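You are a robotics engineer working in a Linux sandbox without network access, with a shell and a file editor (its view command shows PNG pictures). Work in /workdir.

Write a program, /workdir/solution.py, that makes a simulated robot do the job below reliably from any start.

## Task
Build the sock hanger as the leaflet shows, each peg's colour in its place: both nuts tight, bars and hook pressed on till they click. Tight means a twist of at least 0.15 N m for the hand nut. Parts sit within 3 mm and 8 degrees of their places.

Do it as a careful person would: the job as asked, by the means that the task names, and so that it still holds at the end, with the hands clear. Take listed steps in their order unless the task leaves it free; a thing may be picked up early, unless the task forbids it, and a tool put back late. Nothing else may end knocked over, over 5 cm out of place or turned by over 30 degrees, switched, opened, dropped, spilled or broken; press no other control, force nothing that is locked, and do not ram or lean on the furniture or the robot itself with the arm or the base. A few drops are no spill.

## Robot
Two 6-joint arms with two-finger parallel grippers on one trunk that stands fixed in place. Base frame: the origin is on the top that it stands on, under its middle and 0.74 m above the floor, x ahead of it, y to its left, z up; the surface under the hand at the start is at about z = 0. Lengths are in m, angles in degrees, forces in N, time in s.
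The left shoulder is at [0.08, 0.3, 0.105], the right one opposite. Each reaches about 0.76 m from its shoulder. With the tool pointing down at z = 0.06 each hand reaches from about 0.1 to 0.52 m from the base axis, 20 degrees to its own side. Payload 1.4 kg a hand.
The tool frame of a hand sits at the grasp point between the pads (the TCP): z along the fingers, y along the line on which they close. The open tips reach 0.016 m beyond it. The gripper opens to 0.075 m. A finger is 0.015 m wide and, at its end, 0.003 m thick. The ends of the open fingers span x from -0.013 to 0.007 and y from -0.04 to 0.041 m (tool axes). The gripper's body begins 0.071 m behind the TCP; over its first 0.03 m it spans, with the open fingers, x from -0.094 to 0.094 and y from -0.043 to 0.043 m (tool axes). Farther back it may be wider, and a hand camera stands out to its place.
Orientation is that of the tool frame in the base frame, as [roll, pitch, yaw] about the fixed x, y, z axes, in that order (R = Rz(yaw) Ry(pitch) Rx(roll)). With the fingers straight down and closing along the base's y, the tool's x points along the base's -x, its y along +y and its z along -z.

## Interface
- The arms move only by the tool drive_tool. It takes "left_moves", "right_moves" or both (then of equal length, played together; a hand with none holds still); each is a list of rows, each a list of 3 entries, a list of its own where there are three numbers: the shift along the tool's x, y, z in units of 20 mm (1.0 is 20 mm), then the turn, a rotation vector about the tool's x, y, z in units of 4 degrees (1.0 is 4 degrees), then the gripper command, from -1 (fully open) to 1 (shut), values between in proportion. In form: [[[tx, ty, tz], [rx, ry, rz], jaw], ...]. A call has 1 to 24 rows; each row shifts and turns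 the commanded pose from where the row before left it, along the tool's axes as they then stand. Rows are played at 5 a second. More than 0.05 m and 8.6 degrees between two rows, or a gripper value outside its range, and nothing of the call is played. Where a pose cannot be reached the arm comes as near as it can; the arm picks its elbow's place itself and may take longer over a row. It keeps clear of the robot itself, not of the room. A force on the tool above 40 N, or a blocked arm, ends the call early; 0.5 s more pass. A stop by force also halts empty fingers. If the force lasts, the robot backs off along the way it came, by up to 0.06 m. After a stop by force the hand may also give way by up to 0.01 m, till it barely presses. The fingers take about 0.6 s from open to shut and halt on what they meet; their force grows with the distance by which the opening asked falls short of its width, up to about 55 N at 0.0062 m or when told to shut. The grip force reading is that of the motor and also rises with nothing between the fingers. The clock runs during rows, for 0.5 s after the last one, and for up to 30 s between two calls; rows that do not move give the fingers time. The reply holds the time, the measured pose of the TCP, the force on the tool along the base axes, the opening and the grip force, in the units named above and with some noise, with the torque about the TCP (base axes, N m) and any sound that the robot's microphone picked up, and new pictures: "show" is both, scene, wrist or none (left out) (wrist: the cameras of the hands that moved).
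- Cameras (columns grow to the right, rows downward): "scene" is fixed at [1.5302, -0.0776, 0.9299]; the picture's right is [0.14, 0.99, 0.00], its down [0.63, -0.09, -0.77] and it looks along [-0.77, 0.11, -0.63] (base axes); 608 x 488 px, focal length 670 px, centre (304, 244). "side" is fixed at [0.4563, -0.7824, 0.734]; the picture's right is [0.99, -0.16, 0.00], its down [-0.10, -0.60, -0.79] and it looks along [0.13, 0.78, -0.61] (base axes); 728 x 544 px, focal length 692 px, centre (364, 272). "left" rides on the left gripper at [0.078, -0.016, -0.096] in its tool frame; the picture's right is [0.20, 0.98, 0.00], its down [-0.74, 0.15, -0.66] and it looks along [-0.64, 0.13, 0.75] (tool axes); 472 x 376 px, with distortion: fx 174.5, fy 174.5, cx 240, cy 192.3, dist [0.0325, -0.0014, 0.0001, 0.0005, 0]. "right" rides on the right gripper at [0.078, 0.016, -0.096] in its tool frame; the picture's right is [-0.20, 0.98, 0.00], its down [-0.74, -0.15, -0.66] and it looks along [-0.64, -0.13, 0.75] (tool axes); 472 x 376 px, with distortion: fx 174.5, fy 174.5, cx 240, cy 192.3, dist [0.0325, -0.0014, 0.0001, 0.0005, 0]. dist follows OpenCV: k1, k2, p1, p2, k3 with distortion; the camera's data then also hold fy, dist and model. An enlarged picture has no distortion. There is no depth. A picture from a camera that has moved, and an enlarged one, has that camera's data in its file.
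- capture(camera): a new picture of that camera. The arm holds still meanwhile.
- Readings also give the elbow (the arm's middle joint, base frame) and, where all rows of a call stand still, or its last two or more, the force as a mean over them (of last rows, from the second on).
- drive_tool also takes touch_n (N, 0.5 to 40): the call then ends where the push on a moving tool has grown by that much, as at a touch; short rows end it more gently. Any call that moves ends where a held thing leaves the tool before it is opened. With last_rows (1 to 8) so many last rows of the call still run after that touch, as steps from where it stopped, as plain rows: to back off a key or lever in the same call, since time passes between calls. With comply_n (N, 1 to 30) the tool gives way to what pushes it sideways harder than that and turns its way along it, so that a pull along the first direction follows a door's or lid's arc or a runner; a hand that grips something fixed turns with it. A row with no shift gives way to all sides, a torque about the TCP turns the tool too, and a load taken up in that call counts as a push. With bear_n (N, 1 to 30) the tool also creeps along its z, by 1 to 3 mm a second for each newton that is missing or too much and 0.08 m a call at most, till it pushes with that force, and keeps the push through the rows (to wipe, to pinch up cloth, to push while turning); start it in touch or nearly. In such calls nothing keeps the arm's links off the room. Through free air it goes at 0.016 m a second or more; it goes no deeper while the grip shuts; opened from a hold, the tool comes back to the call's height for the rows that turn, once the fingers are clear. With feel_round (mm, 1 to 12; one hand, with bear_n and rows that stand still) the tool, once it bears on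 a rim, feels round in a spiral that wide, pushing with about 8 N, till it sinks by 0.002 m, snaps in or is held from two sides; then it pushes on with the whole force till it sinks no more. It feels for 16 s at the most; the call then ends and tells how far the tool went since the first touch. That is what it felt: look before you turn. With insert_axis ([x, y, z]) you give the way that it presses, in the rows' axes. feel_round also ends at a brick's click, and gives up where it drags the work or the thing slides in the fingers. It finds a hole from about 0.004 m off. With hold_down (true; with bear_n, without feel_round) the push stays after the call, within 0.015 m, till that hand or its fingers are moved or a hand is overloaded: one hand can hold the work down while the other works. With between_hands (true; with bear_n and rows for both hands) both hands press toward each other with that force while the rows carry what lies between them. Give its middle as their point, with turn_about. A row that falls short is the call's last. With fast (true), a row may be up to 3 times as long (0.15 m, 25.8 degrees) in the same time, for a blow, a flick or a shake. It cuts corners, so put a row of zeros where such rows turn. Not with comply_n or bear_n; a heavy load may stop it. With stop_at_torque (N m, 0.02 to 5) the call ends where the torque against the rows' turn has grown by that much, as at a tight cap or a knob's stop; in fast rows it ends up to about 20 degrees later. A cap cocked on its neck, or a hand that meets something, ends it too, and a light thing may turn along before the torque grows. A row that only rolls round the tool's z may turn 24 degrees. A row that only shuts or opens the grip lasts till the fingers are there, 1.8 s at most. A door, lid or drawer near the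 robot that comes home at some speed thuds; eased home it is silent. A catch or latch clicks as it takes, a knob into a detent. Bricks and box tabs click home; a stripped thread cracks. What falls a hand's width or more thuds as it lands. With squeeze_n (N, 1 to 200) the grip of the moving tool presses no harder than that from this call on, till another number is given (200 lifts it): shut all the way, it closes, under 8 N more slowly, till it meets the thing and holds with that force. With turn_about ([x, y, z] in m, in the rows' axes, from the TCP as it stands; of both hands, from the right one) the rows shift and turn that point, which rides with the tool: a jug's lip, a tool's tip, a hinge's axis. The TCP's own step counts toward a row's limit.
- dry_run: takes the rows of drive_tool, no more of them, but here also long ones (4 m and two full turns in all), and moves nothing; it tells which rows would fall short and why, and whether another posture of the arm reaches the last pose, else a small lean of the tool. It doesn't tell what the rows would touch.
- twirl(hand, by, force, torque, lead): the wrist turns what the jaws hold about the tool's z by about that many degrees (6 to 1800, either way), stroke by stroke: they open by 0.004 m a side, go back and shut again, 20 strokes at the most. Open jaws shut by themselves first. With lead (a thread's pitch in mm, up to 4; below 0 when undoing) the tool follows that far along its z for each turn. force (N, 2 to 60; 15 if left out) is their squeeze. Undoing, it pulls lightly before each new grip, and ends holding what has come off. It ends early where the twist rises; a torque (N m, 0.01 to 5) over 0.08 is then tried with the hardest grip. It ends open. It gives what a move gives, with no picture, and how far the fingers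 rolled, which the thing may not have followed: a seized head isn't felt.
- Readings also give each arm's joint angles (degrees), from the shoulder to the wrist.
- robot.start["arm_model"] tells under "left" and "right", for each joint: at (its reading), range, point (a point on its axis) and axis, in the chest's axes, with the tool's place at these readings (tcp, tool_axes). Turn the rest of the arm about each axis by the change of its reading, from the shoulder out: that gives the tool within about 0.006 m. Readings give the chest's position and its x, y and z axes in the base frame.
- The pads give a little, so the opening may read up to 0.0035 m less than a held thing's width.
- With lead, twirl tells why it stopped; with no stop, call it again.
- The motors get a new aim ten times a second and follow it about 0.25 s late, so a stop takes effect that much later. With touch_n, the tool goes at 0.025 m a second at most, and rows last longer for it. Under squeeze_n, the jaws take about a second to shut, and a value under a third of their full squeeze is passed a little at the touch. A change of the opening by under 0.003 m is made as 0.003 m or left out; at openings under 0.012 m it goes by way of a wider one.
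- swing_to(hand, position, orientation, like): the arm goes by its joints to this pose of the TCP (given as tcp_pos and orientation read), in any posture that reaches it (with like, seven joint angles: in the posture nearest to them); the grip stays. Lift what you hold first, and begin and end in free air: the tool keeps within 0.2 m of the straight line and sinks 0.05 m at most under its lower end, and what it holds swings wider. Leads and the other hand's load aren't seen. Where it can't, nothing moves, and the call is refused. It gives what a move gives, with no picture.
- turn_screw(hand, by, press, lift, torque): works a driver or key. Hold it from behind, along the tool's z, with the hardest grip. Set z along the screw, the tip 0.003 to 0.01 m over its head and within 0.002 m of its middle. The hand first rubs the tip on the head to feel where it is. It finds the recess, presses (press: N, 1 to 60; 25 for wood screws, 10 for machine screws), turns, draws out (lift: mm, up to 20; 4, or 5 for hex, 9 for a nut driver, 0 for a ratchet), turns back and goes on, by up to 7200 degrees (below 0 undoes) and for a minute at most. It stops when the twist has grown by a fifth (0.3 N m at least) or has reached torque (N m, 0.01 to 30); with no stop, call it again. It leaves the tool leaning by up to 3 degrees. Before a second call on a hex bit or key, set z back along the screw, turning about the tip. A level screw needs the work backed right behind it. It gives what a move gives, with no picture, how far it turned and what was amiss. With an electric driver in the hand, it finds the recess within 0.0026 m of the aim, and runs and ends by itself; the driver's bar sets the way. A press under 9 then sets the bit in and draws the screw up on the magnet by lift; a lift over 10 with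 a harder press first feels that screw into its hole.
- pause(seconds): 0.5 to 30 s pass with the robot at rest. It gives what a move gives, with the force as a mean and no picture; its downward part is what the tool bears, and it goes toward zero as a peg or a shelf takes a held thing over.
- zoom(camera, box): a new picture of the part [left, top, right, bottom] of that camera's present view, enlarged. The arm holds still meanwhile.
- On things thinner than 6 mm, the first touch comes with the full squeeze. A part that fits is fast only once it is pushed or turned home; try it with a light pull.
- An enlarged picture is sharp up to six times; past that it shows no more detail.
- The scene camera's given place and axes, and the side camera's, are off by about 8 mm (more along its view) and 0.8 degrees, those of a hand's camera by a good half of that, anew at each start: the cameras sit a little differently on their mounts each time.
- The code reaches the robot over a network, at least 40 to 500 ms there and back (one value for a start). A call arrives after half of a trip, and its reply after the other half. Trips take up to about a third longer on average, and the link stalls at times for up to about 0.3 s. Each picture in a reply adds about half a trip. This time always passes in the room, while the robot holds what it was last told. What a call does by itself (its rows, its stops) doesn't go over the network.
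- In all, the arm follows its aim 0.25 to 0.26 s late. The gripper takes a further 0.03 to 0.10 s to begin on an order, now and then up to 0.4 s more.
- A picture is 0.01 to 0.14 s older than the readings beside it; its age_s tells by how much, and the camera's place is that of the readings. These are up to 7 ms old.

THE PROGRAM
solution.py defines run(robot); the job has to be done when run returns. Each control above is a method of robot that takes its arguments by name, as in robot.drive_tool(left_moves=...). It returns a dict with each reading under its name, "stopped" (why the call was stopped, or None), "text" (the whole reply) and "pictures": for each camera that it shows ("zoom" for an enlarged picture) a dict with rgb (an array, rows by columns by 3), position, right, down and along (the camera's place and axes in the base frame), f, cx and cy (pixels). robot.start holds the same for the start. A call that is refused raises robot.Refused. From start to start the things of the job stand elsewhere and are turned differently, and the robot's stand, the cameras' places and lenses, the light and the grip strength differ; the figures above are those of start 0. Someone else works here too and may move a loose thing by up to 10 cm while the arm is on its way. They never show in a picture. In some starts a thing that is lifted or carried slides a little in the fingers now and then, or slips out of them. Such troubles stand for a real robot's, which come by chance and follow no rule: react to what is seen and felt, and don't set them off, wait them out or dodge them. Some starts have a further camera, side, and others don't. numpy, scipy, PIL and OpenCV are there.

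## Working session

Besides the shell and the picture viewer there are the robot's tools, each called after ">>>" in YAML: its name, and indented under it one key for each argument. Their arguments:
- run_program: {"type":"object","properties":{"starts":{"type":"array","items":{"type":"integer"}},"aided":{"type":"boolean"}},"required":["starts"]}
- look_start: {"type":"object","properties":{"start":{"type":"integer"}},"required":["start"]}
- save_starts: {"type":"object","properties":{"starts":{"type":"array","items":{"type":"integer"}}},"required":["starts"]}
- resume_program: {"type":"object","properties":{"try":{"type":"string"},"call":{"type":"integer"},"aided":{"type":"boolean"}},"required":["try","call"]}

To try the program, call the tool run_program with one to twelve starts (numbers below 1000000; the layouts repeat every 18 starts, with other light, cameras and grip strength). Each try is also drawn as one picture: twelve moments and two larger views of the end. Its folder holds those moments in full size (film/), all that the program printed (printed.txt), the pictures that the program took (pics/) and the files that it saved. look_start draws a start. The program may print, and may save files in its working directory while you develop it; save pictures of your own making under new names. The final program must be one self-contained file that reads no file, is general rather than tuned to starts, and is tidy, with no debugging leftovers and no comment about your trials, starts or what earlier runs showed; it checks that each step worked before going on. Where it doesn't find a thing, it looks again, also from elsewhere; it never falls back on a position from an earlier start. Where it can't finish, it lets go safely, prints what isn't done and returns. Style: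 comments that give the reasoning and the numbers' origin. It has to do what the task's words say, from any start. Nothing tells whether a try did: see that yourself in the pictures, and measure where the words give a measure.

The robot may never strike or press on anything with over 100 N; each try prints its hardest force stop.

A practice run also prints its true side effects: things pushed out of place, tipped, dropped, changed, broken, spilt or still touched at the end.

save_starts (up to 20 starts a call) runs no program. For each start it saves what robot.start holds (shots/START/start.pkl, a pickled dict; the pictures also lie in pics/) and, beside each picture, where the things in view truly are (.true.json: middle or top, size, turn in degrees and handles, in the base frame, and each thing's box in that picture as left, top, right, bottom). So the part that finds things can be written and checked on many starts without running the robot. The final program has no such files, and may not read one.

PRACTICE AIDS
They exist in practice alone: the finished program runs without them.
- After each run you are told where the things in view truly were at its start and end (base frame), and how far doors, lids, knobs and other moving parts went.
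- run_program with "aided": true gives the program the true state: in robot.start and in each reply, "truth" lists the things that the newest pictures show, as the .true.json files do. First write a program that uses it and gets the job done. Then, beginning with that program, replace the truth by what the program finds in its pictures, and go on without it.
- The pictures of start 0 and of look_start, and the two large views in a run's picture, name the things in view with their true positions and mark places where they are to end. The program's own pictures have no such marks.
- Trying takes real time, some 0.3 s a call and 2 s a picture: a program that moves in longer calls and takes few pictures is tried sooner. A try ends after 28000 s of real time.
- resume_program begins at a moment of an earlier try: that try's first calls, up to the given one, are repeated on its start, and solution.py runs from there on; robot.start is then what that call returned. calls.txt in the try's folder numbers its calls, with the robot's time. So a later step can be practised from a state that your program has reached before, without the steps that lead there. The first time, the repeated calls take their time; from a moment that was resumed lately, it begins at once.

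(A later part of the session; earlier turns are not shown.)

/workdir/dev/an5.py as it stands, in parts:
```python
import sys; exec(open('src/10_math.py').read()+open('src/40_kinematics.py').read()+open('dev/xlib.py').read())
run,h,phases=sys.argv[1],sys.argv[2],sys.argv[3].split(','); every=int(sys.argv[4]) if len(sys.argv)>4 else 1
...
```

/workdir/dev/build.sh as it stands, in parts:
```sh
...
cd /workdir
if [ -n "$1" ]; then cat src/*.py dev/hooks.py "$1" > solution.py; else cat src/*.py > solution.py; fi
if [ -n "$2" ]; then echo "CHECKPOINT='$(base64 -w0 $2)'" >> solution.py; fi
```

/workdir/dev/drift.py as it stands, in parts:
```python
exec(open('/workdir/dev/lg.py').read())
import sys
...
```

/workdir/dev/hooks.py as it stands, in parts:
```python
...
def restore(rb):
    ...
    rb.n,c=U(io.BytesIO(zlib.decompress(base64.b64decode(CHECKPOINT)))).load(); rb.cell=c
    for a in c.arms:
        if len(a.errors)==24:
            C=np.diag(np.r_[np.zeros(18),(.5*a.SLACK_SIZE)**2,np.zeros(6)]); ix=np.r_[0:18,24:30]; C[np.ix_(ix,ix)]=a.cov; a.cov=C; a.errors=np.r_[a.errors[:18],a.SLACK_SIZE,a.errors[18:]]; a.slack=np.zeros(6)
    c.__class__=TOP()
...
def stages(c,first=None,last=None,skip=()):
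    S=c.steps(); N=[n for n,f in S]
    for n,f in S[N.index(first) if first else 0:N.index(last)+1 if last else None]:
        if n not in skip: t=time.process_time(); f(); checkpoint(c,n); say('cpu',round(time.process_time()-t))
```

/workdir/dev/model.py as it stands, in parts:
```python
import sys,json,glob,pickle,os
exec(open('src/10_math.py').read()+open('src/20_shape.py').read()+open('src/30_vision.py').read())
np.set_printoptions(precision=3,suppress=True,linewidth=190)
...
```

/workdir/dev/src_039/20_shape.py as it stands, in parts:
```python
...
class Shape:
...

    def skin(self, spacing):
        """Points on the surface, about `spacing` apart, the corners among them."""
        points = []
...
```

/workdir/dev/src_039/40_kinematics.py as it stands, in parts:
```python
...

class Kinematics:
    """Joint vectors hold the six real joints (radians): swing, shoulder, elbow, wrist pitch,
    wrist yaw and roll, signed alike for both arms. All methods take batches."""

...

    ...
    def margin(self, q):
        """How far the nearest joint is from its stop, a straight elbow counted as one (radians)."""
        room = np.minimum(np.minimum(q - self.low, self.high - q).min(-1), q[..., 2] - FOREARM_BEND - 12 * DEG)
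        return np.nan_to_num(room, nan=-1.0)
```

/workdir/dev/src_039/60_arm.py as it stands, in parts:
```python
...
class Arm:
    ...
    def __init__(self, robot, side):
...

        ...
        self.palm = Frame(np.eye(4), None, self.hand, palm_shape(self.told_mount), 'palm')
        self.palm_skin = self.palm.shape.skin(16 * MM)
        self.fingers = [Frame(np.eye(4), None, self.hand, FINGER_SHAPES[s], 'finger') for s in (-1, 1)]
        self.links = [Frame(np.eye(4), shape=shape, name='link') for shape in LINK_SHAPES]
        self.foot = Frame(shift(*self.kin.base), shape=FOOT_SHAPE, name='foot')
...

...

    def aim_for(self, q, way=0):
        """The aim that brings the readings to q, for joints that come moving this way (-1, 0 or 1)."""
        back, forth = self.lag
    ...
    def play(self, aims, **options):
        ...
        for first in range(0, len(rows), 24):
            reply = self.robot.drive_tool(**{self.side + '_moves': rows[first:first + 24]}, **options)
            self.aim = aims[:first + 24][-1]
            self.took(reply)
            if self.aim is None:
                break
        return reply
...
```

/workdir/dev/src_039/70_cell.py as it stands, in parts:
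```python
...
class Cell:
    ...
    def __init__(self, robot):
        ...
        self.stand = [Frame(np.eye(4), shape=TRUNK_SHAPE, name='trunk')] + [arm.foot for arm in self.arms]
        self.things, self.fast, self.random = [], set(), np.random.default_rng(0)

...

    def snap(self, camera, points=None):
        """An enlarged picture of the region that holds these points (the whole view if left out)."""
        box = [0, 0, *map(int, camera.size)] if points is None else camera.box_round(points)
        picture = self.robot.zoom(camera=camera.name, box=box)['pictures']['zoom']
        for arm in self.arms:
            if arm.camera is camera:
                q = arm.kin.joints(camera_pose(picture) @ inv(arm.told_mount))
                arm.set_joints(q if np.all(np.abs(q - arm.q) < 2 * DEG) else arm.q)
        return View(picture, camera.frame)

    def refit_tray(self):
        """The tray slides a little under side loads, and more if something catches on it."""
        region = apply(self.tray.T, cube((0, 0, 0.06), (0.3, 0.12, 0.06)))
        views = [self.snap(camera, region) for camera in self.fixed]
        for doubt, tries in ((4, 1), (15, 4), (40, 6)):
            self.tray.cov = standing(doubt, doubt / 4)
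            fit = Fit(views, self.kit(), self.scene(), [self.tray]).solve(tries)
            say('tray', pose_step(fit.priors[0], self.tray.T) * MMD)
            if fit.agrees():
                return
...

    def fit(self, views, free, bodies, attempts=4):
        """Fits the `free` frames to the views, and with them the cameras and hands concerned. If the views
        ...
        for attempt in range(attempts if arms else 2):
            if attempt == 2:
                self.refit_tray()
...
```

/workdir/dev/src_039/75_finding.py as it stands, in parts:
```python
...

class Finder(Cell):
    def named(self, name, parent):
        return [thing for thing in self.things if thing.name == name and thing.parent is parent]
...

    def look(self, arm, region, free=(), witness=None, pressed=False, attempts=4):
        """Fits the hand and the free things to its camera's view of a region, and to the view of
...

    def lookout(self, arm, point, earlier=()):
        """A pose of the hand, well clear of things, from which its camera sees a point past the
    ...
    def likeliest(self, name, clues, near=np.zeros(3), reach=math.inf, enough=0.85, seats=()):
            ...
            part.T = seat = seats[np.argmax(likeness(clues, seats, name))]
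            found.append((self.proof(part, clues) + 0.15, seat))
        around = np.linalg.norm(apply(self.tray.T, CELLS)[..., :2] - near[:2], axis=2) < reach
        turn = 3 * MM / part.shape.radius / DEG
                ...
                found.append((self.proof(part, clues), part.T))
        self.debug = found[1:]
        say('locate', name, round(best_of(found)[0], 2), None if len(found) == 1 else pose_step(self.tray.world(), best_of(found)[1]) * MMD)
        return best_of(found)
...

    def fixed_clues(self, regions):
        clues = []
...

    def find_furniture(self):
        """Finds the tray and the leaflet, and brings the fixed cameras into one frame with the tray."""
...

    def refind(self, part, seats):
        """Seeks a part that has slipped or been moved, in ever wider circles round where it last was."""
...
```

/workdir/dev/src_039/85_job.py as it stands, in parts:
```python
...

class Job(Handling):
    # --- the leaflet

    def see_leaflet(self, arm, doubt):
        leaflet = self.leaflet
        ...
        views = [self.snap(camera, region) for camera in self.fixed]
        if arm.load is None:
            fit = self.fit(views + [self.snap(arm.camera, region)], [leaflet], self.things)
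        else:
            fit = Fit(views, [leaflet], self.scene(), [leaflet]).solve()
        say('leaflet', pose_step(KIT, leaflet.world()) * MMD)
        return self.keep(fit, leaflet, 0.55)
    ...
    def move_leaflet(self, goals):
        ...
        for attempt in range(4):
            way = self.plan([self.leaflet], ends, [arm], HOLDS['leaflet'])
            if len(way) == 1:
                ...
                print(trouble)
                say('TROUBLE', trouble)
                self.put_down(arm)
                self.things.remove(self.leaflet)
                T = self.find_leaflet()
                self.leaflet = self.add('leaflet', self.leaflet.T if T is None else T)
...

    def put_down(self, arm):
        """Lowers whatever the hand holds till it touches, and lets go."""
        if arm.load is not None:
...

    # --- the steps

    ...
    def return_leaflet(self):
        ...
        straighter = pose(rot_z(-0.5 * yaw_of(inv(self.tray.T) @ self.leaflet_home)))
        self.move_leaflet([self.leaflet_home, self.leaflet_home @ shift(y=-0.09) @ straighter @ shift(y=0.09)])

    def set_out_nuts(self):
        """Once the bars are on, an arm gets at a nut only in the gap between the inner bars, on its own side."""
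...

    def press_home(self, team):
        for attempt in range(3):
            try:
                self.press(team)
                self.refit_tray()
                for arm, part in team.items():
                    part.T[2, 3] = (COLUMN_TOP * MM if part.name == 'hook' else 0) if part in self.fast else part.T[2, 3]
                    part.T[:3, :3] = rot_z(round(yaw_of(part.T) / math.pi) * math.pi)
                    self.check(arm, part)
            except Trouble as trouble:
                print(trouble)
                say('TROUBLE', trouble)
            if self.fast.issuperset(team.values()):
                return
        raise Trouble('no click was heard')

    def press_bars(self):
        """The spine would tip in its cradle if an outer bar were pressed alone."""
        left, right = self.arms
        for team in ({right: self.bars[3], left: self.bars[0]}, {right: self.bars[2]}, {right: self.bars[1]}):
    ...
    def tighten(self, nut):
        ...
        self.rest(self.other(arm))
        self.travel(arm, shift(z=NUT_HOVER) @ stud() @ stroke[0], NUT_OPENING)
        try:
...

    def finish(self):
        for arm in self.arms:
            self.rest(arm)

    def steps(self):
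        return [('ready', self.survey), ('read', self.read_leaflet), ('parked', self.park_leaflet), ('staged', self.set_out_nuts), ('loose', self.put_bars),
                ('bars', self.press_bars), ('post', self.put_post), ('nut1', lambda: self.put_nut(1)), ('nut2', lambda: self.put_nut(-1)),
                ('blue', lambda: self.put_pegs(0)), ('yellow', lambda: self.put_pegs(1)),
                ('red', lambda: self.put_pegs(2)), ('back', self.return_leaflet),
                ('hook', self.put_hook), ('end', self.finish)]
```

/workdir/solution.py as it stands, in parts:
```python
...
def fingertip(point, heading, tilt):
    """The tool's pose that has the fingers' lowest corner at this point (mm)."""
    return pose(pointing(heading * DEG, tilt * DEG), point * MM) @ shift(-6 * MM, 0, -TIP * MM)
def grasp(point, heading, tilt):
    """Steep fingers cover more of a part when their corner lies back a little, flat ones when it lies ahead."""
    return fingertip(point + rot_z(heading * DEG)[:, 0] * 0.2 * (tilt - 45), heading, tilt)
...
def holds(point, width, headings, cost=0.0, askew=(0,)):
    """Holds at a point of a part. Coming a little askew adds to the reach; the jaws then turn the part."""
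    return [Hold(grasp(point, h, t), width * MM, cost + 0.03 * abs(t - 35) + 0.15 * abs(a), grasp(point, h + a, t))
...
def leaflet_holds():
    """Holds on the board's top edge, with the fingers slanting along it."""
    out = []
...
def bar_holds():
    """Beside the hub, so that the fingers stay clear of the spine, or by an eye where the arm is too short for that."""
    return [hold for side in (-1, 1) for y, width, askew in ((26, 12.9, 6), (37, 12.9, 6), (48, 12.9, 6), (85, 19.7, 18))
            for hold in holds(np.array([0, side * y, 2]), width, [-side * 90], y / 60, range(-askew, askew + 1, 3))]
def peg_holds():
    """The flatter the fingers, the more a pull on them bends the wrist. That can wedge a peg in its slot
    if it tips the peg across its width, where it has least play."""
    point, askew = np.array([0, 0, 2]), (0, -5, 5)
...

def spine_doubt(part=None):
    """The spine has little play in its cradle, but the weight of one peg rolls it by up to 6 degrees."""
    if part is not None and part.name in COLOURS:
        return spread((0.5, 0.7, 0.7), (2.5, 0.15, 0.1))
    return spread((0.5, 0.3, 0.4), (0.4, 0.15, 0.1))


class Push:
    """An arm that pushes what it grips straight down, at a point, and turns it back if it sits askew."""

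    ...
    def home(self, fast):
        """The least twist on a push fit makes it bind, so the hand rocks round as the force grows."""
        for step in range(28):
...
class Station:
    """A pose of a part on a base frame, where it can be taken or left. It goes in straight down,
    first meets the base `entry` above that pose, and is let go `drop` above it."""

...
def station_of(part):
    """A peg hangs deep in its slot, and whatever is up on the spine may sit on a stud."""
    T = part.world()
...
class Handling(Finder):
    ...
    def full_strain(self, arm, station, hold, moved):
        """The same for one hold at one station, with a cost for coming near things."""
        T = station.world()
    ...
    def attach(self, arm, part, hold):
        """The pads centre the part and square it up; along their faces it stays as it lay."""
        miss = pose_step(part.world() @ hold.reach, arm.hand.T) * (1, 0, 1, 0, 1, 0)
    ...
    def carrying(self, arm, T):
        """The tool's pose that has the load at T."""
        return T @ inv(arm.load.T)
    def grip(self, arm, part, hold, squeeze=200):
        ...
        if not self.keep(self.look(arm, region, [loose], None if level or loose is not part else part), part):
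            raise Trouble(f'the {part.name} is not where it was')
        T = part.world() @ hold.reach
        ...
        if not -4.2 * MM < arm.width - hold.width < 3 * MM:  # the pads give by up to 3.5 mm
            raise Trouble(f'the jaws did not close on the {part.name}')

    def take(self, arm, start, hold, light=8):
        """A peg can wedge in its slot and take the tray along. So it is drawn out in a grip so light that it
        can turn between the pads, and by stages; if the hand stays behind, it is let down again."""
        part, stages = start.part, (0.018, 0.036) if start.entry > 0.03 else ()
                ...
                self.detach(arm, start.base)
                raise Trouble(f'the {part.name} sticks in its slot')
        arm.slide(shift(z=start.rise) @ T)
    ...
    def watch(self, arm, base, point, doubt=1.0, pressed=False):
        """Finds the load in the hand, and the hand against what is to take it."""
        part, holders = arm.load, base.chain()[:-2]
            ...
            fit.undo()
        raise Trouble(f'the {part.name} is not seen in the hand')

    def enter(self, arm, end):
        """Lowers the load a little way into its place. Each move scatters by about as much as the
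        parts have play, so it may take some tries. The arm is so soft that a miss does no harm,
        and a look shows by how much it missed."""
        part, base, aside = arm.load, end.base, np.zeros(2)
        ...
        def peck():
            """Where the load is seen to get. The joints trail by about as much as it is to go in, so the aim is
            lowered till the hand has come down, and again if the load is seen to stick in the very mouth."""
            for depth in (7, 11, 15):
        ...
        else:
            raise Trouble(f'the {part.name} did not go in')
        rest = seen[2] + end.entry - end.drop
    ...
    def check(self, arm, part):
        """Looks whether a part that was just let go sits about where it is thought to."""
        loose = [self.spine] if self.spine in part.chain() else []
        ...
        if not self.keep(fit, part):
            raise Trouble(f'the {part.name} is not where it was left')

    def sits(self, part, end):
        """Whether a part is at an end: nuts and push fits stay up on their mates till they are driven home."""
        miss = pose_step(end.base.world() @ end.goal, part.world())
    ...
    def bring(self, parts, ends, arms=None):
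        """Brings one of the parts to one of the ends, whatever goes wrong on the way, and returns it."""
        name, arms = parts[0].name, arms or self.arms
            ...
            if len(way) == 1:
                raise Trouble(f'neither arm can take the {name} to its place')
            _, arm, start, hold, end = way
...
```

```bash
cd /workdir; cat > /tmp/edit1.py <<'EOF'
import sys; sys.path.insert(0,'/workdir/dev'); from ed import Ed
e=Ed('src/20_shape.py')
e.rep('''    def skin(self, spacing):
''','''    def lowest(self, up):
        """The height of the lowest point along a direction."""
        return min((solid.corners @ up).min() - solid.r for solid in self.solids)

    def skin(self, spacing):
''')
e.save()

e=Ed('src/40_kinematics.py')
e.rep('''class Kinematics:
''','''def crook(q):
    """How far the elbow is from straight."""
    return q[..., 2] - FOREARM_BEND


class Kinematics:
''')
e.rep("q[..., 2] - FOREARM_BEND - 12 * DEG","crook(q) - 12 * DEG")
e.save()

e=Ed('src/60_arm.py')
e.rep('''        self.palm_skin = self.palm.shape.skin(16 * MM)
''','''        self.palm_skin = self.palm.shape.skin(16 * MM)
        self.extremes = np.concatenate([self.palm.shape.solids[0].corners[4:], self.palm.shape.solids[-1].corners[::2]])
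''')
e.rep('''    def aim_for(self, q, way=0):
''','''    def raised(self, T, height):
        """A tool pose lifted by the shoulder alone. Unlike a straight lift, this is never out of reach."""
        out, base = unit((apply(T, -TCP_FROM_WRIST) - self.kin.base) * (1, 1, 0)), shift(*self.kin.base)
        return base @ pose(rot_exp(np.cross(out, UP) * height / (out @ (T[:3, 3] - self.kin.base)))) @ inv(base) @ T

    def hover(self, T):
        """Where the open fingers are clear of what they hold at T."""
        return self.raised(T @ shift(z=-0.008), 0.022)

    def aim_for(self, q, way=0):
''')
e.rep('''            reply = self.robot.drive_tool(**{self.side + '_moves': rows[first:first + 24]}, **options)
''','''            try:
                reply = self.robot.drive_tool(**{self.side + '_moves': rows[first:first + 24]}, **options)
            except self.robot.Refused as refusal:
                raise Trouble(f'the {self.side} arm would not move ({refusal})')
''')
e.save()

e=Ed('src/70_cell.py')
e.between("    def snap(self, camera, points=None):","    def refit_tray",'''    def snap(self, camera, points=None):
        """An enlarged picture of the region that holds these points (the whole view if left out)."""
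        arm = next((arm for arm in self.arms if arm.camera is camera), None)
        if arm and crook(arm.q) < 40 * DEG:
            self.robot.pause(seconds=0.8)  # an outstretched arm quivers after a move
        box = [0, 0, *map(int, camera.size)] if points is None else camera.box_round(points)
        picture = self.robot.zoom(camera=camera.name, box=box)['pictures']['zoom']
        if arm:
            q = arm.kin.joints(camera_pose(picture) @ inv(arm.told_mount))
            arm.set_joints(q if np.all(np.abs(q - arm.q) < 2 * DEG) else arm.q)
        return View(picture, camera.frame)

''')
e.between("    def fit(self, views, free, bodies, attempts=4):","            if attempt == 2:",'''    def fit(self, shots, free, bodies, attempts=4):
        """Takes pictures (each shot is a camera and a region), and fits the `free` frames to them, and with
        these the cameras and hands concerned. If the views don't bear that out, it waits till all is still
        and tries harder with new ones, then looks whether the tray has slid, then doubts the hands."""
        views = [self.snap(*shot) for shot in shots]
        eyes = [view.eye for view in views]
        arms = {arm: arm.cov for arm in self.arms if any(arm.hand in frame.chain() for frame in eyes + bodies)}
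        free = [arm.hand for arm in arms] + [camera.frame for camera in self.fixed if camera.frame in eyes] + free
        unsure = any(np.trace(arm.hand.cov[:3, :3]) > (8 * MM) ** 2 for arm in arms)
        for attempt in range(attempts if arms else 2):
            if attempt == 1:
                self.robot.pause(seconds=1.5)
                views = [self.snap(*shot) for shot in shots]
''')
e.save()

e=Ed('src/75_finding.py')
e.rep('''class Finder(Cell):
''','''def spine_doubt(part=None):
    """The spine has little play in its cradle, but the weight of one peg rolls it by up to 6 degrees."""
    if part is not None and part.name in COLOURS:
        return spread((0.5, 0.7, 0.7), (2.5, 0.15, 0.1))
    return spread((0.5, 0.3, 0.4), (0.4, 0.15, 0.1))


class Finder(Cell):
''')
e.between("    def look(self, arm, region","    def lookout",'''    def look(self, arm, region, free=(), witness=None, cameras=1, pressed=False, attempts=4):
        """Fits the hand and the free things to its camera's view of a region, and to the views of
        the fixed cameras that show most of the `witness`: the one lacks depth, the others detail."""
        fixed = [] if witness is None else sorted(self.fixed, key=lambda camera: -self.sight(camera, witness))[:cameras]
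        steady = [] if pressed else self.kit()
        bodies = [thing for thing in self.things if thing in steady or set(thing.chain()) & set(free)]
        return self.fit([(camera, region) for camera in [arm.camera] + fixed], list(free), bodies, attempts)

''')
e.rep('''            found.append((self.proof(part, clues) + 0.15, seat))
''','''            rating = self.proof(part, clues)
            found.append((rating + 0.15 * (rating > 0.65), seat))
''')
e.rep("        self.debug = found[1:]\n","")
e.between("    def fixed_clues(self, regions):","    def find_furniture",'''    def fixed_clues(self, regions, free=()):
        clues = []
        for camera in self.fixed:
            fit = self.fit([(camera, region) for region in regions], list(free), self.kit())
            self.keep(fit)
            clues += [self.keepsake(view) for view in fit.views]
        return clues

    def hand_clues(self, arms, point, size, earlier=()):
        """Takes a hand to where it overlooks a point; what it sees of known things also calibrates it."""
        places = [clue.view.eye.T[:3, 3] for clue in earlier]
        _, T, arm = best_of([(*self.lookout(arm, point, places), arm) for arm in arms])
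        if T is None:
            return []
        try:
            self.rest(self.other(arm))
            self.travel(arm, T, 0.03)
        except Trouble as trouble:
            print(trouble)
            return []
        fit = self.fit([(arm.camera, None), (arm.camera, cube(point, (size, size, 0.04)))], [], self.kit())
        self.keep(fit)
        return [self.keepsake(fit.views[1])]

''')
e.between("    def refind(self, part, seats):",None,'''    def seek(self, part, seats):
        """Looks for a lost part in ever wider circles round where it last was."""
        clues, last = [], part.world()[:3, 3] * (1, 1, 0) + 0.05 * UP
        for least, size in ((0.85, 0.14), (0.75, 0.14), (0.7, 0.25), (0.62, 0.45)):
            limits = dict(near=last, reach=1.4 * size, enough=1.1)
            self.spine.cov = spine_doubt(part)
            clues += self.fixed_clues([cube(last, (size, size, 0.05))], [self.spine])
            rating, T = self.likeliest(part.name, clues, seats=[base.world() @ T for base, T in seats], **limits)
            spot = (apply(T, part.shape.middle), part.shape.radius + 0.04) if rating > 0.65 else (last, size)
            clues += self.hand_clues(self.arms, *spot, clues)
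            rating, T = self.likeliest(part.name, clues, seats=[base.world() @ T for base, T in seats], **limits)
            if rating > least:
                part.T, part.parent = inv(self.tray.T) @ T, self.tray
                return True
        return False

    def refind(self, part, seats):
        """Finds a part that has slipped or been moved, which may be in one of the seats (a base and a pose
        on it each), and then any loose neighbour that is no longer where it was."""
        self.things.remove(part)
        self.refit_tray()
        views = [self.snap(camera, cube(part.world()[:3, 3] * (1, 1, 0.4), (0.16, 0.16, 0.05))) for camera in self.fixed]
        strays = []
        for thing in self.things:
            if thing.parent is self.tray and thing.name not in SEATS:
                thing.cov = spread(1.5, 1.5)
                fit = Fit(views, [thing], self.scene(), [thing]).solve()
                fit.undo()
                strays += [thing] * (not fit.shows(thing, 0.45))
        say('strays', [thing.name for thing in strays])
        self.things = [thing for thing in self.things if thing not in strays]
        found = self.seek(part, seats)
        self.things.append(part)
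        for thing in strays:
            self.seek(thing, [(thing.parent, thing.T)])
            self.things.append(thing)
        if not found:
            raise Trouble(f'the {part.name} is not to be found')
''')
e.save()
EOF
python3 /tmp/edit1.py
cat > src/80_handling.py <<'EOF'


# ---------------------------------------------------------------- taking and placing

def opening_for(width):
    return max(width + 14 * MM, 0.02)


class Hold:
    """A way to hold a part, in the part's frame: the tool's pose once the jaws are shut (T), while they are
    open (reach) and, unless it comes from above, before it goes in (hover); and the part's width there."""

    def __init__(self, T, width, cost=0.0, reach=None, hover=None):
        self.T, self.width, self.cost, self.hover = T, width, cost, hover
        self.reach, self.opening = T if reach is None else reach, opening_for(width)


def fingertip(point, heading, tilt):
    """The tool's pose that has the fingers' lowest corner at this point (mm)."""
    return pose(pointing(heading * DEG, tilt * DEG), point * MM) @ shift(-6 * MM, 0, -TIP * MM)


def grasp(point, heading, tilt):
    """Steep fingers cover more of a part when their corner lies back a little, flat ones when it lies ahead."""
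    return fingertip(point + rot_z(heading * DEG)[:, 0] * 0.2 * (tilt - 45), heading, tilt)


def places(x, y, z, turns=(0, 180)):
    return [pose(rot_z(turn * DEG), np.array([x, y, z]) * MM) for turn in turns]


def holds(point, width, headings, cost=0.0, askew=(0,), tilts=range(11, 72, 3)):
    """Holds at a point of a part. Coming a little askew adds to the reach; the jaws then turn the part."""
    return [Hold(grasp(point, h, t), width * MM, cost + 0.03 * abs(t - 35) + 0.15 * abs(a), grasp(point, h + a, t))
            for h in headings for a in askew for t in tilts]


def leaflet_holds():
    """Holds on the board's top edge, with the fingers slanting along it."""
    out = []
    for tilt in range(56, 76, 3):
        for x in range(-40, 41, 10):
            T = pose(pointing(0, tilt * DEG), np.array([x, -BOARD / 2, LEAFLET_SLOPE - 12]) * MM)
            hover = shift(0, -0.003, 0.03) @ T @ pose(rot_y(-5 * DEG) @ rot_z(-12 * DEG))
            out.append(Hold(LEAFLET_BOARD @ T, BOARD * MM, 0.02 * abs(x) + 0.02 * tilt, hover=LEAFLET_BOARD @ hover))
            out[-1].opening = 0.045
    return out


def bar_holds():
    """Beside the hub, so that the fingers stay clear of the spine, or by an eye where the arm is too short
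    for that. With flat fingers on an eye, the hand's camera looks along the bar and can't see the hub."""
    out = []
    for side, (y, width, askew) in itertools.product((-1, 1), ((26, 12.9, 6), (37, 12.9, 6), (48, 12.9, 6), (85, 19.7, 18))):
        for tilts, cost in ((range(11, 51, 3), y / 60), (range(53, 72, 3), y / 60 + 1.5 * (y > BAR_EYE))):
            out += holds(np.array([0, side * y, 2]), width, [-side * 90], cost, range(-askew, askew + 1, 3), tilts)
    return out


def peg_holds():
    """The flatter the fingers, the more a pull on them bends the wrist. That can wedge a peg in its slot
    if it tips the peg across its width, where it has least play."""
    point, askew = np.array([0, 0, 2]), (0, -5, 5)
    narrow = holds(point, 13.7, (-90, 90), askew=askew)
    for hold in narrow:
        hold.cost += 0.6 * max(0.0, 121 - lean_of(hold.T) / DEG)
    return narrow + holds(point, 23.6, (0, 180), askew=askew, tilts=range(11, 81, 3))


def round_holds(floor, width, headings=range(0, 360, 10)):
    return holds(np.array([0, 0, floor]), width, headings)


HOLDS = {'bar': bar_holds(), 'post': round_holds(22, 15), 'nut': round_holds(8, 22), 'leaflet': leaflet_holds(),
         'hook': round_holds(4, 22, [h + turn for h in (0, 180) for turn in range(-30, 31, 10)]),
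         **dict.fromkeys(COLOURS, peg_holds())}
PRESS_HOLDS = {'bar': [Hold(grasp(np.array([0, 0, 5]), heading, tilt), 17 * MM, 0.12 * abs(tilt))
                       for heading in (-90, 90) for tilt in range(-12, 66, 3)], 'hook': HOLDS['hook']}

# Where a fallen part can be pinched: a point (mm), the line along which the jaws close, and the width there.
ALL_ROUND = turns(2, np.arange(0, 180, 10) * DEG)[:, :, 0]
PINCHES = {'nut': [((0, 0, 15), line, 22) for line in ALL_ROUND],
           'post': [((0, 0, 30), line, 15) for line in ALL_ROUND],
           'hook': [((0, 0, 12), line, 22) for line in ALL_ROUND],
           'bar': [((0, y, 7), line, width) for y in (-48, -26, 26, 48) for line, width in (((1, 0, 0), 12.9), (UP, BEAM))],
           **dict.fromkeys(COLOURS, [((0, 0, z), line, width) for z, thick, wide in ((10, 13.7, 23.6), (-13, 10.3, 17.3), (-42, 10.3, 13))
                                     for line, width in (((1, 0, 0), thick), ((0, 1, 0), wide))])}


def fallen_holds(part):
    """Holds from above on a part that lies anyhow, with the fingertips 2 mm off the ground."""
    up, out = part.world()[2, :3], []
    for (point, line, width), side in itertools.product(PINCHES[part.name], (-1, 1)):
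        line = side * np.array(line)
        top, slant = unit(up - (up @ line) * line), abs(up @ line)
        tips = cube((0, 0, TIP * MM), (6 * MM, opening_for(width * MM) / 2, 0))
        for tilt in range(-42, 67, 3) if slant < 0.4 else ():
            T = pose(np.c_[np.cross(line, top), line, top] @ pointing(0, tilt * DEG), np.array(point) * MM) @ shift(z=(6 - TIP) * MM)
            T[:3, 3] += top * max(0.0, part.shape.lowest(up) + 2 * MM - (apply(T, tips) @ up).min())
            out.append(Hold(T, width * MM, 6 * slant + 0.02 * abs(tilt - 15)))
    return out


NUT_OPENING = 0.034
APPROACH = 15 * MM
PROUD = {'bar': 7, 'nut': 10, 'hook': 9}  # mm; how far above its place a part may sit before it is driven home
FAIR_COST = dict.fromkeys(COLOURS, 12)  # a dearer way is compared with ways that change the grip


class Push:
    """An arm that pushes what it grips straight down, at a point, and turns it back if it sits askew."""

    SINKING = 8 * MM  # the foam tray mostly gives way by this much at about 3 N, and then is firm

    def __init__(self, arm, point, askew):
        self.arm, self.start, self.point = arm, shift(*point), apply(inv(arm.hand.T), point)
        self.tool, self.force, self.snapped = pose(rot_z(-askew)) @ inv(self.start) @ arm.hand.T, 0.0, False
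        self.most = arm.strength(arm.q, self.point)

    def sunk(self):
        return self.start[2, 3] - apply(self.arm.hand.T, self.point)[2]

    def to(self, force, rock=(0, 0, 0)):
        arm = self.arm
        sinking = np.clip(self.sunk(), 0, 2 * self.SINKING) if self.force > 3 < force else min(force / 4, 1) * self.SINKING
        self.force = min(force, self.most)
        arm.bear(self.force * UP, self.point)
        reply = arm.nudge(shift(z=-sinking) @ self.start @ pose(rot_exp(rock)) @ self.tool, free=False)
        self.snapped |= 'snap' in reply.get('heard', '')
        say('  push', arm.side, round(self.force, 1), (apply(arm.hand.T, self.point) - self.start[:3, 3]) @ KIT[:3, :3] * 1e3, rot_log((arm.hand.T @ inv(self.tool))[:3, :3]) @ KIT[:3, :3] / DEG, arm.force, (arm.aim - arm.q) / DEG if arm.aim is not None else None)
        if reply['stopped']:
            self.most = max(15, 0.93 * self.force)

    def home(self, fast):
        """The least twist on a push fit makes it bind, so the hand rocks round as the force grows."""
        for step in range(28):
            if not self.snapped and not fast:
                self.to(min(7 + 3 * step, 11 + step), rot_z(2.4 * step)[:, 0] * 2 * DEG)
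        while self.force > 4:
            self.to(max(4, self.force - 8))


class Station:
    """A pose of a part on a base frame, where it can be taken or left. It goes in straight down,
    first meets the base `entry` above that pose, and is let go `drop` above it."""

    def __init__(self, base, goal, entry=0.0, drop=0.0, cost=0.0, part=None):
        self.base, self.goal, self.entry, self.drop, self.cost, self.part = base, goal, entry, drop, cost, part
        self.rise = entry - drop + APPROACH

    def world(self):
        return self.base.world() @ shift(z=self.drop) @ self.goal


def upright(part):
    return lean_of(part.world()) < 35 * DEG


def station_of(part):
    """A peg hangs deep in its slot, and whatever is up on the spine may sit on a stud."""
    deep = PEG_LENGTH - 7 if part.name in COLOURS and upright(part) else 15 * (part.world()[2, 3] > 0.08 or part.name == 'leaflet')
    return Station(part.parent, part.T, deep * MM, part=part)


class Handling(Finder):
    def __init__(self, robot):
        super().__init__(robot)
        self.ends, self.fast = {}, set()  # where each part belongs, and which ones have been driven home

    # --- planning

    def strain(self, arm, tools):
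        """A cost for working at the first of some poses and passing the others, in batches. It grows near
        a joint's stop, and as the elbow straightens: under some 27 degrees the arm scatters and quivers."""
        joints = arm.joints(tools)
        margins = np.maximum(arm.kin.margin(joints), 1e-9)
        margin = np.minimum(margins[..., 0], margins.min(-1) + 4 * DEG)
        cost = (6 * DEG / margin) ** 2 + (38 * DEG / crook(joints).min(-1)) ** 4
        possible = margins > 1e-9
        for point in arm.extremes:
            possible &= tools[..., 2, :3] @ point + tools[..., 2, 3] > 0
        return np.where(possible.all(-1), cost, np.inf)

    def full_strain(self, arm, station, hold, moved=()):
        """The same for one hold at one station, with a cost for coming near things."""
        T = station.world()
        tool = T @ (hold.reach if station.part else hold.T)
        tools = np.array([tool, arm.hover(tool) if hold.hover is None else T @ hold.hover, shift(z=station.rise) @ tool])
        cost = self.strain(arm, tools)
        if cost == math.inf or (station.part and station.part.shape.gap(apply(hold.T, arm.skin(hold.width + 4 * MM))).min() < MM):
            return math.inf
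        ignore = ([station.part] if station.part else list(moved)) + self.other(arm).bodies()
        gap = self.gaps(arm, arm.joints(tools), hold.opening, ignore, reach=0.012).min()
        if gap <= 0 or self.gaps(arm, arm.joints(tools[:1]), hold.width, ignore, reach=MM).min() <= 0:
            return math.inf
        return cost + (4 * MM / gap) ** 2

    def plan(self, parts, ends, holds, relays=(), arms=None):
        """The cheapest way to bring one of the parts to one of the ends, with up to two changes of grip at
        the relays. Returns its cost and its first leg: arm, start, hold and end. Gaps take long to work out,
        so this is done only along the way that looks best so far."""
        stations = [station_of(part) for part in parts] + ends + list(relays)
        kinds = np.repeat([0, 1, 2], [len(parts), len(ends), len(relays)])
        grips = list(itertools.product(arms or self.arms, holds))
        Ts = np.array([station.world() for station in stations])[:, None]
        tools = np.where(kinds[:, None, None, None], Ts @ [hold.T for hold in holds], Ts @ [hold.reach for hold in holds])
        cost = np.hstack([self.strain(arm, tools[:, :, None]) + 0.1 for arm in arms or self.arms]).astype(np.float32)
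        # A peg that is held by its legs goes into nothing.
        cost[np.ix_([s.entry > 0 and not s.part for s in stations], [hold.T[2, 3] < 0 for _, hold in grips])] = np.inf
        of_station, of_grip = (np.array(costs, np.float32) for costs in ([s.cost for s in stations], [h.cost for _, h in grips]))
        sure = set()
        while len(sure) < 4000:
            to_go, legs = np.where(kinds == 1, of_station, np.inf), []
            for _ in range(3 if len(relays) else 1):
                leaving = cost + to_go[:, None]
                taking = cost + (leaving.min(0) + of_grip)
                legs.append((taking.min(1), taking.argmin(1), leaving.argmin(0)))
                to_go = np.where(kinds == 2, legs[-1][0] + of_station, np.inf)
            total, last, at = min((leg[0][i], count, i) for count, leg in enumerate(legs) for i in range(len(parts)))
            if total == math.inf:
                break
            way = []
            for _, grip, end in legs[last::-1]:
                way += [(at, grip[at]), (end[grip[at]], grip[at])]
                at = way[-1][0]
            if sure.issuperset(way):
                arm, hold = grips[way[0][1]]
                say('plan', parts[0].name, round(total, 1), len(sure), [(grips[g][0].side, (pose_step(self.tray.T, stations[i].world())[:3] * 1e3).round().tolist(), tilt(inv(KIT) @ stations[i].world() @ grips[g][1].T)[:2], round(crook(grips[g][0].joints(shift(z=stations[i].rise) @ stations[i].world() @ (grips[g][1].reach if stations[i].part else grips[g][1].T))) / DEG)) for i, g in way])
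                return total, arm, stations[way[0][0]], hold, stations[way[1][0]]
            for i, grip in set(way) - sure:
                cost[i, grip] = self.full_strain(grips[grip][0], stations[i], grips[grip][1], parts * (len(parts) == 1))
            sure.update(way)
        return (math.inf,)

    def spots(self, name, rot, cost=2.5):
        """Places on the mat, free and open from above, for a part with these axes, turned every way."""
        rest = pose(rot, -SHAPES[name].lowest(rot[2]) * UP)
        Ts = np.array([T @ rest for x in range(-340, 341, 40) for y in range(-100, 101, 40) for T in places(x, y, MAT_TOP, range(0, 360, 30))])
        outline = (SKINS[name] @ Ts[:, :3, :3].transpose(0, 2, 1) + Ts[:, None, :3, 3]) * (1, 1, 0)
        points = np.hstack([outline + 0.028 * UP, outline + 0.08 * UP])
        gap = np.min([thing.shape.gap(apply(inv(thing.world()) @ self.tray.T, points)).min(1)
                      for thing in self.things if thing.parent not in (arm.hand for arm in self.arms)], 0)
        return [Station(self.tray, T, cost=cost) for T in Ts[(gap > 0.015) & np.all(np.abs(outline[..., :2]) < (0.365, 0.122), (1, 2))]]

    def relays(self, name):
        """Free places where a part can be left upright for another grip: a rack's slot, or anywhere on the mat."""
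        if name not in COLOURS:
            return self.spots(name, np.eye(3))
        taken = [thing.T[:3, 3] for thing in self.things if thing.parent is self.tray and upright(thing)]
        return [Station(self.tray, seat @ turn, PEG_LENGTH * MM, 4 * MM, 6) for seat in SEATS[name] for turn in places(0, 0, 0)
                if np.linalg.norm(taken - seat[:3, 3], axis=1).min() > 0.02]

    def righting(self, part, ends):
        """A way to stand a fallen part up, perhaps after laying it where that is easier. Failing that,
        it is let go so far turned up that it topples onto its next face."""
        T = inv(self.tray.T) @ part.world()
        axis = unit(np.cross(T[:3, 2] + 0.01 * T[:3, 0], UP))
        toppling, lying = (rot_exp(axis * angle) @ T[:3, :3] for angle in (min(55 * DEG, lean_of(T)), lean_of(T) - 90 * DEG))
        ends = ends + self.relays(part.name) + self.spots(part.name, toppling, 40)
        holds = fallen_holds(part)
        return self.plan([part], ends, holds, self.spots(part.name, lying, 6)) if holds else (math.inf,)

    def way(self, parts, ends):
        name, way = parts[0].name, (math.inf,)
        standing = [part for part in parts if upright(part)]
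        if standing:
            way = self.plan(standing, ends, HOLDS[name])
            if way[0] > FAIR_COST.get(name, 8):
                way = self.plan(standing, ends, HOLDS[name], self.relays(name))
        for part in parts:
            if len(way) == 1:
                way = self.righting(part, ends)
        if len(way) == 1:
            raise Trouble(f'neither arm can take the {name} to its place')
        return way[1:]

    def easiest(self, arm, stations):
        """The station at which the load, as it now is in the hand, can be left with least strain."""
        hold = Hold(inv(arm.load.T), arm.width)
        rough = self.strain(arm, np.reshape([station.world() @ hold.T for station in stations], (-1, 1, 4, 4)))
        rough = np.argsort(rough + [station.cost for station in stations])[:100]
        merit, station = best_of([(-math.inf, None)] + [(-self.full_strain(arm, stations[i], hold) - stations[i].cost, stations[i]) for i in rough])
        if station is None:
            raise Trouble(f'there is no place to leave the {arm.load.name}')
        return station

    # --- taking

    def attach(self, arm, part, hold):
        """The pads centre the part and square it up; along their faces it stays as it lay."""
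        miss = pose_step(part.world() @ hold.reach, arm.hand.T) * (1, 0, 1, 0, 1, 0)
        part.T, part.parent, arm.load, arm.held = inv(step_pose(hold.T, miss)), arm.hand, part, arm.width

    def detach(self, arm, parent):
        part, arm.load = arm.load, None
        part.T, part.parent = inv(parent.world()) @ part.world(), parent
        arm.bear()

    def carrying(self, arm, T):
        """The tool's pose that has the load at T."""
        return T @ inv(arm.load.T)

    def grip(self, arm, part, hold, squeeze=200):
        self.travel(arm, arm.hover(part.world() @ hold.reach), hold.opening)
        region = cube((part.world() @ hold.T)[:3, 3], 0.06)
        loose = part if part.parent is self.tray else self.spine
        level = lean_of(part.T) < 0.5 * DEG
        loose.cov = spine_doubt() if loose is not part else spread((2, 2, 0.5), (0.3, 0.3, 1.5)) if level else spread(2, 3)
        if not self.keep(self.look(arm, region, [loose], None if level or loose is not part else part), part):
            raise Trouble(f'the {part.name} is not where it was')
        T = part.world() @ hold.reach
        arm.slide(arm.raised(T, 5 * MM))
        self.keep(self.look(arm, region, attempts=2))
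        arm.settle(T)
        say('  grip', (arm.hand.T - T)[:3, 3] @ KIT[:3, :3] * 1e3)
        arm.set_jaws(0, squeeze)
        if not -4.2 * MM < arm.width - hold.width < 3 * MM:  # the pads give by up to 3.5 mm
            raise Trouble(f'the jaws did not close on the {part.name}')

    def take(self, arm, start, hold):
        """A peg can wedge in its slot and take the tray along. So it is drawn out in a grip so light that it
        can turn between the pads, and by stages; if the hand stays behind, it is let down again."""
        part, stages = start.part, (0.018, 0.036) if start.entry > 0.03 else ()
        self.grip(arm, part, hold, 8 if stages else 200)
        self.attach(arm, part, hold)
        T = arm.hand.T
        for height in stages:
            arm.slide(shift(z=height) @ T)
            say('  lift', height, (arm.hand.T - T)[:3, 3] @ KIT[:3, :3] * 1e3, pose_step(T, arm.hand.T)[3:] / DEG, arm.force)
            if np.linalg.norm(pose_step(T, arm.hand.T)[3:]) > 4 * DEG:
                arm.slide(T, 0.3, free=False)
                self.detach(arm, start.base)
                raise Trouble(f'the {part.name} sticks in its slot')
        arm.slide(shift(z=start.rise) @ T if start.entry else arm.raised(T, start.rise))
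        if stages:
            arm.set_jaws(0, 200)

    # --- placing

    def watch(self, arm, base, point, doubt=1.0, cameras=1, pressed=False):
        """Finds the load in the hand, and the hand against what is to take it."""
        part, holders = arm.load, base.chain()[:-2]
        base.cov = spread(0.2, (0.1, 0.1, 0.25))
        self.spine.cov = spine_doubt(part) + pressed * spread((0, 0, 1.4), (1, 0.25, 0))
        self.tray.cov = spread((0.2, 0.2, 1.4), 0.05)
        axes = block_diag(part.T[:3, :3], part.T[:3, :3])
        slid = axes.T @ spread((5, 0.5, 5), (1, 9, 1)) @ axes  # it can slide and turn along the pads
        for part.cov, attempts in ((spread(doubt, doubt), 1), (slid + spread(1, 1), 2 if pressed else 4)):
            fit = self.look(arm, cube(point, 0.045), [part] + (holders or [self.tray] * pressed), part, cameras, pressed, attempts)
            if fit.agrees() and fit.shows(part, 0.6):
                return fit
            fit.undo()
        raise Trouble(f'the {part.name} is not seen in the hand')

    def eased(self, arm, T):
        """The tool's pose that has the load at T. A peg's tip has so much play that the peg may lean
        about it, if that eases the arm."""
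        if arm.load.name not in COLOURS:
            return self.carrying(arm, T)
        tip, axis = shift(z=-PEG_LENGTH * MM), arm.load.T[1, :3]
        leans = np.array([0, -1, 1, -2, 2, -3, 3, -4, 4, -5, 5, -6, 6])
        tools = np.array([self.carrying(arm, T @ tip @ pose(rot_exp(axis * lean * DEG)) @ inv(tip)) for lean in leans])
        return tools[np.argmin(self.strain(arm, tools[:, None]) + (leans / (1.5 + abs(axis[0]))) ** 2)]

    def enter(self, arm, end):
        """Lowers the load a little way into its place. Each move scatters by about as much as the
        parts have play, so it may take some tries. The arm is so soft that a miss does no harm,
        and a look shows by how much it missed."""
        part, base, aside, mark = arm.load, end.base, np.zeros(2), np.zeros(2)
        tip = -PEG_LENGTH * MM * UP * (part.name in COLOURS)
        mouth = apply(base.world() @ end.goal, 0.5 * end.entry * UP)

        def over(height):
            """The load keeps the lean that it needs at 7 mm and above."""
            T = self.eased(arm, base.world() @ shift(*aside + mark, end.entry + max(height, 7 * MM)) @ end.goal)
            return shift(*base.world()[:3, 2] * min(height - 7 * MM, 0)) @ T

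        def stands():
            return apply(inv(base.world()) @ part.world(), tip) - apply(end.goal, tip) - end.entry * UP

        def peck(cameras):
            """Where the load is seen to get. The joints trail by about as much as it is to go in, so the aim is
            lowered till the hand has come down, and again if the load is seen to stick in the very mouth."""
            for depth in (7, 11, 15):
                arm.nudge(over(-depth * MM), free=False)
                if stands()[2] < -3.5 * MM or depth == 15:
                    say('  read', stands() * 1e3)
                    fit = self.watch(arm, base, mouth, cameras=cameras, pressed=True)
                    seen = stands()
                    say('  peck', depth, 'seen', seen * 1e3, pose_step(base.world() @ end.goal, part.world())[3:] / DEG, 'base', pose_step(fit.priors[-1], fit.free[-1].T) * MMD)
                    fit.undo()
                    if not -3.5 * MM < seen[2] < -0.7 * MM:
                        break
            return seen

        self.travel(arm, over(APPROACH))
        self.keep(self.watch(arm, base, mouth, 2.5))
        if end.entry == 0:
            return arm.slide(over(-MM), 0.3, free=False)
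        for attempt in range(18):
            # A view can be off by 2 mm, so later tries use all cameras, and their mark spirals outward.
            cameras, mark = 1 + (attempt > 0), 0.65 * MM * math.sqrt(max(attempt - 2, 0)) * rot_z(2.4 * attempt)[:2, 0]
            arm.nudge(over(7 * MM))
            if attempt % 4 == 1 or attempt == 0 or part.name in COLOURS:
                self.keep(self.watch(arm, base, mouth, cameras=cameras))
            say('  over', stands() * 1e3, 'aside', aside * 1e3, 'roll', round(rot_log(self.spine.T[:3, :3])[0] / DEG, 1), 'crook', round(crook(arm.q) / DEG))
            seen = peck(cameras)
            if seen[2] < -3 * MM:
                break
            aside -= np.clip(seen[:2] - mark, -3 * MM, 3 * MM) * max(0.6 - 0.1 * attempt, 0.3)
        else:
            raise Trouble(f'the {part.name} did not go in')
        rest = seen[2] + end.entry - end.drop
        if rest > 10 * MM:
            T = self.carrying(arm, end.world())
            arm.slide(T if arm.kin.margin(arm.joints(T)) > 0 else self.eased(arm, end.world()), 0.3, free=False)
        elif rest > MM:
            arm.nudge(shift(z=-rest) @ arm.hand.T, free=False)
        say('  down', pose_step(base.world() @ end.goal, part.world()) * MMD, arm.force)

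    def leave(self, arm, end):
        part = arm.load
        self.enter(arm, end)
        self.detach(arm, end.base)
        part.T = end.goal.copy()
        self.back_off(arm, opening_for(arm.held + 2 * MM))
        self.check(arm, part)

    def back_off(self, arm, opening):
        arm.bear()
        arm.set_jaws(max(opening, arm.width))
        with contextlib.suppress(Trouble):
            arm.slide(arm.hover(arm.hand.T))

    def check(self, arm, part):
        """Looks whether a part that was just let go sits about where it is thought to."""
        loose = [self.spine] if self.spine in part.chain() else []
        part.cov = spread((1, 1, 4), 1.5) if loose else standing(1.5, 2) if lean_of(part.T) < DEG else spread(2, 4)
        self.spine.cov = spine_doubt(part)
        fit = self.look(arm, cube(apply(part.world(), part.shape.middle), 0.06), [part] + loose, part)
        say(part.name, pose_step(fit.priors[-1 - len(loose)], part.T) * MMD, 'spine', pose_step(shift(z=.088), self.spine.T) * MMD)
        if not self.keep(fit, part):
            raise Trouble(f'the {part.name} is not where it was left')

    def sits(self, part, end):
        """Whether a part is at an end: nuts and push fits stay up on their mates till they are driven home."""
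        miss = pose_step(end.base.world() @ end.goal, part.world())
        if part.name == 'nut':
            miss[3:] = lean_of(inv(end.base.world()) @ part.world()), 0, 0
        slack = 3 * MM if end.entry else 8 * MM
        return np.hypot(*miss[:2]) < slack and -4 * MM < miss[2] < PROUD.get(part.name, 3) * MM and np.linalg.norm(miss[3:]) < 8 * DEG

    # --- mishaps

    def put_down(self, arm):
        """Lowers whatever the hand holds till it touches, and lets go."""
        if arm.load is not None:
            T = arm.load.world()
            with contextlib.suppress(Trouble):
                arm.slide(shift(z=-T[2, 3] - arm.load.shape.lowest(T[2, :3])) @ arm.hand.T, 0.3, free=False, touch_n=6)
        if arm.load is not None:
            self.detach(arm, ROOM)
        self.back_off(arm, 0.04)

    def unload(self, arm, places=()):
        """Draws the load clear of things and leaves it where it can be taken anew, if need be just as it hangs."""
        part = arm.load
        try:
            for _ in range(5):
                if self.gaps(arm, arm.joints()[None], arm.width, load=part).min() < 6 * MM:
                    arm.slide(arm.raised(arm.hand.T, 0.015), 0.3)
            self.leave(arm, self.easiest(arm, list(places) + self.relays(part.name)))
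        except Trouble as trouble:
            print(trouble)
            say('TROUBLE2', trouble)
        if arm.load is not None:
            with contextlib.suppress(Trouble):
                spot = self.easiest(arm, self.spots(part.name, part.world()[:3, :3]))
                self.travel(arm, self.carrying(arm, shift(z=APPROACH) @ spot.world()))
            self.put_down(arm)

    def relocate(self, part):
        """Finds a part anew; it may be in its place, or part of the way in."""
        seats = [(end.base, shift(z=height * MM) @ end.goal) for end in self.ends[part] for height in range(PROUD.get(part.name, 1))]
        self.refind(part, seats + [(part.parent, part.T)])

    def bring(self, parts, ends):
        """Brings one of the parts to one of the ends, whatever goes wrong on the way, and returns it."""
        for _ in range(14):
            for part, end in itertools.product(parts, ends):
                if self.sits(part, end):
                    part.T, part.parent, self.ends[part] = inv(end.base.world()) @ part.world(), end.base, ends
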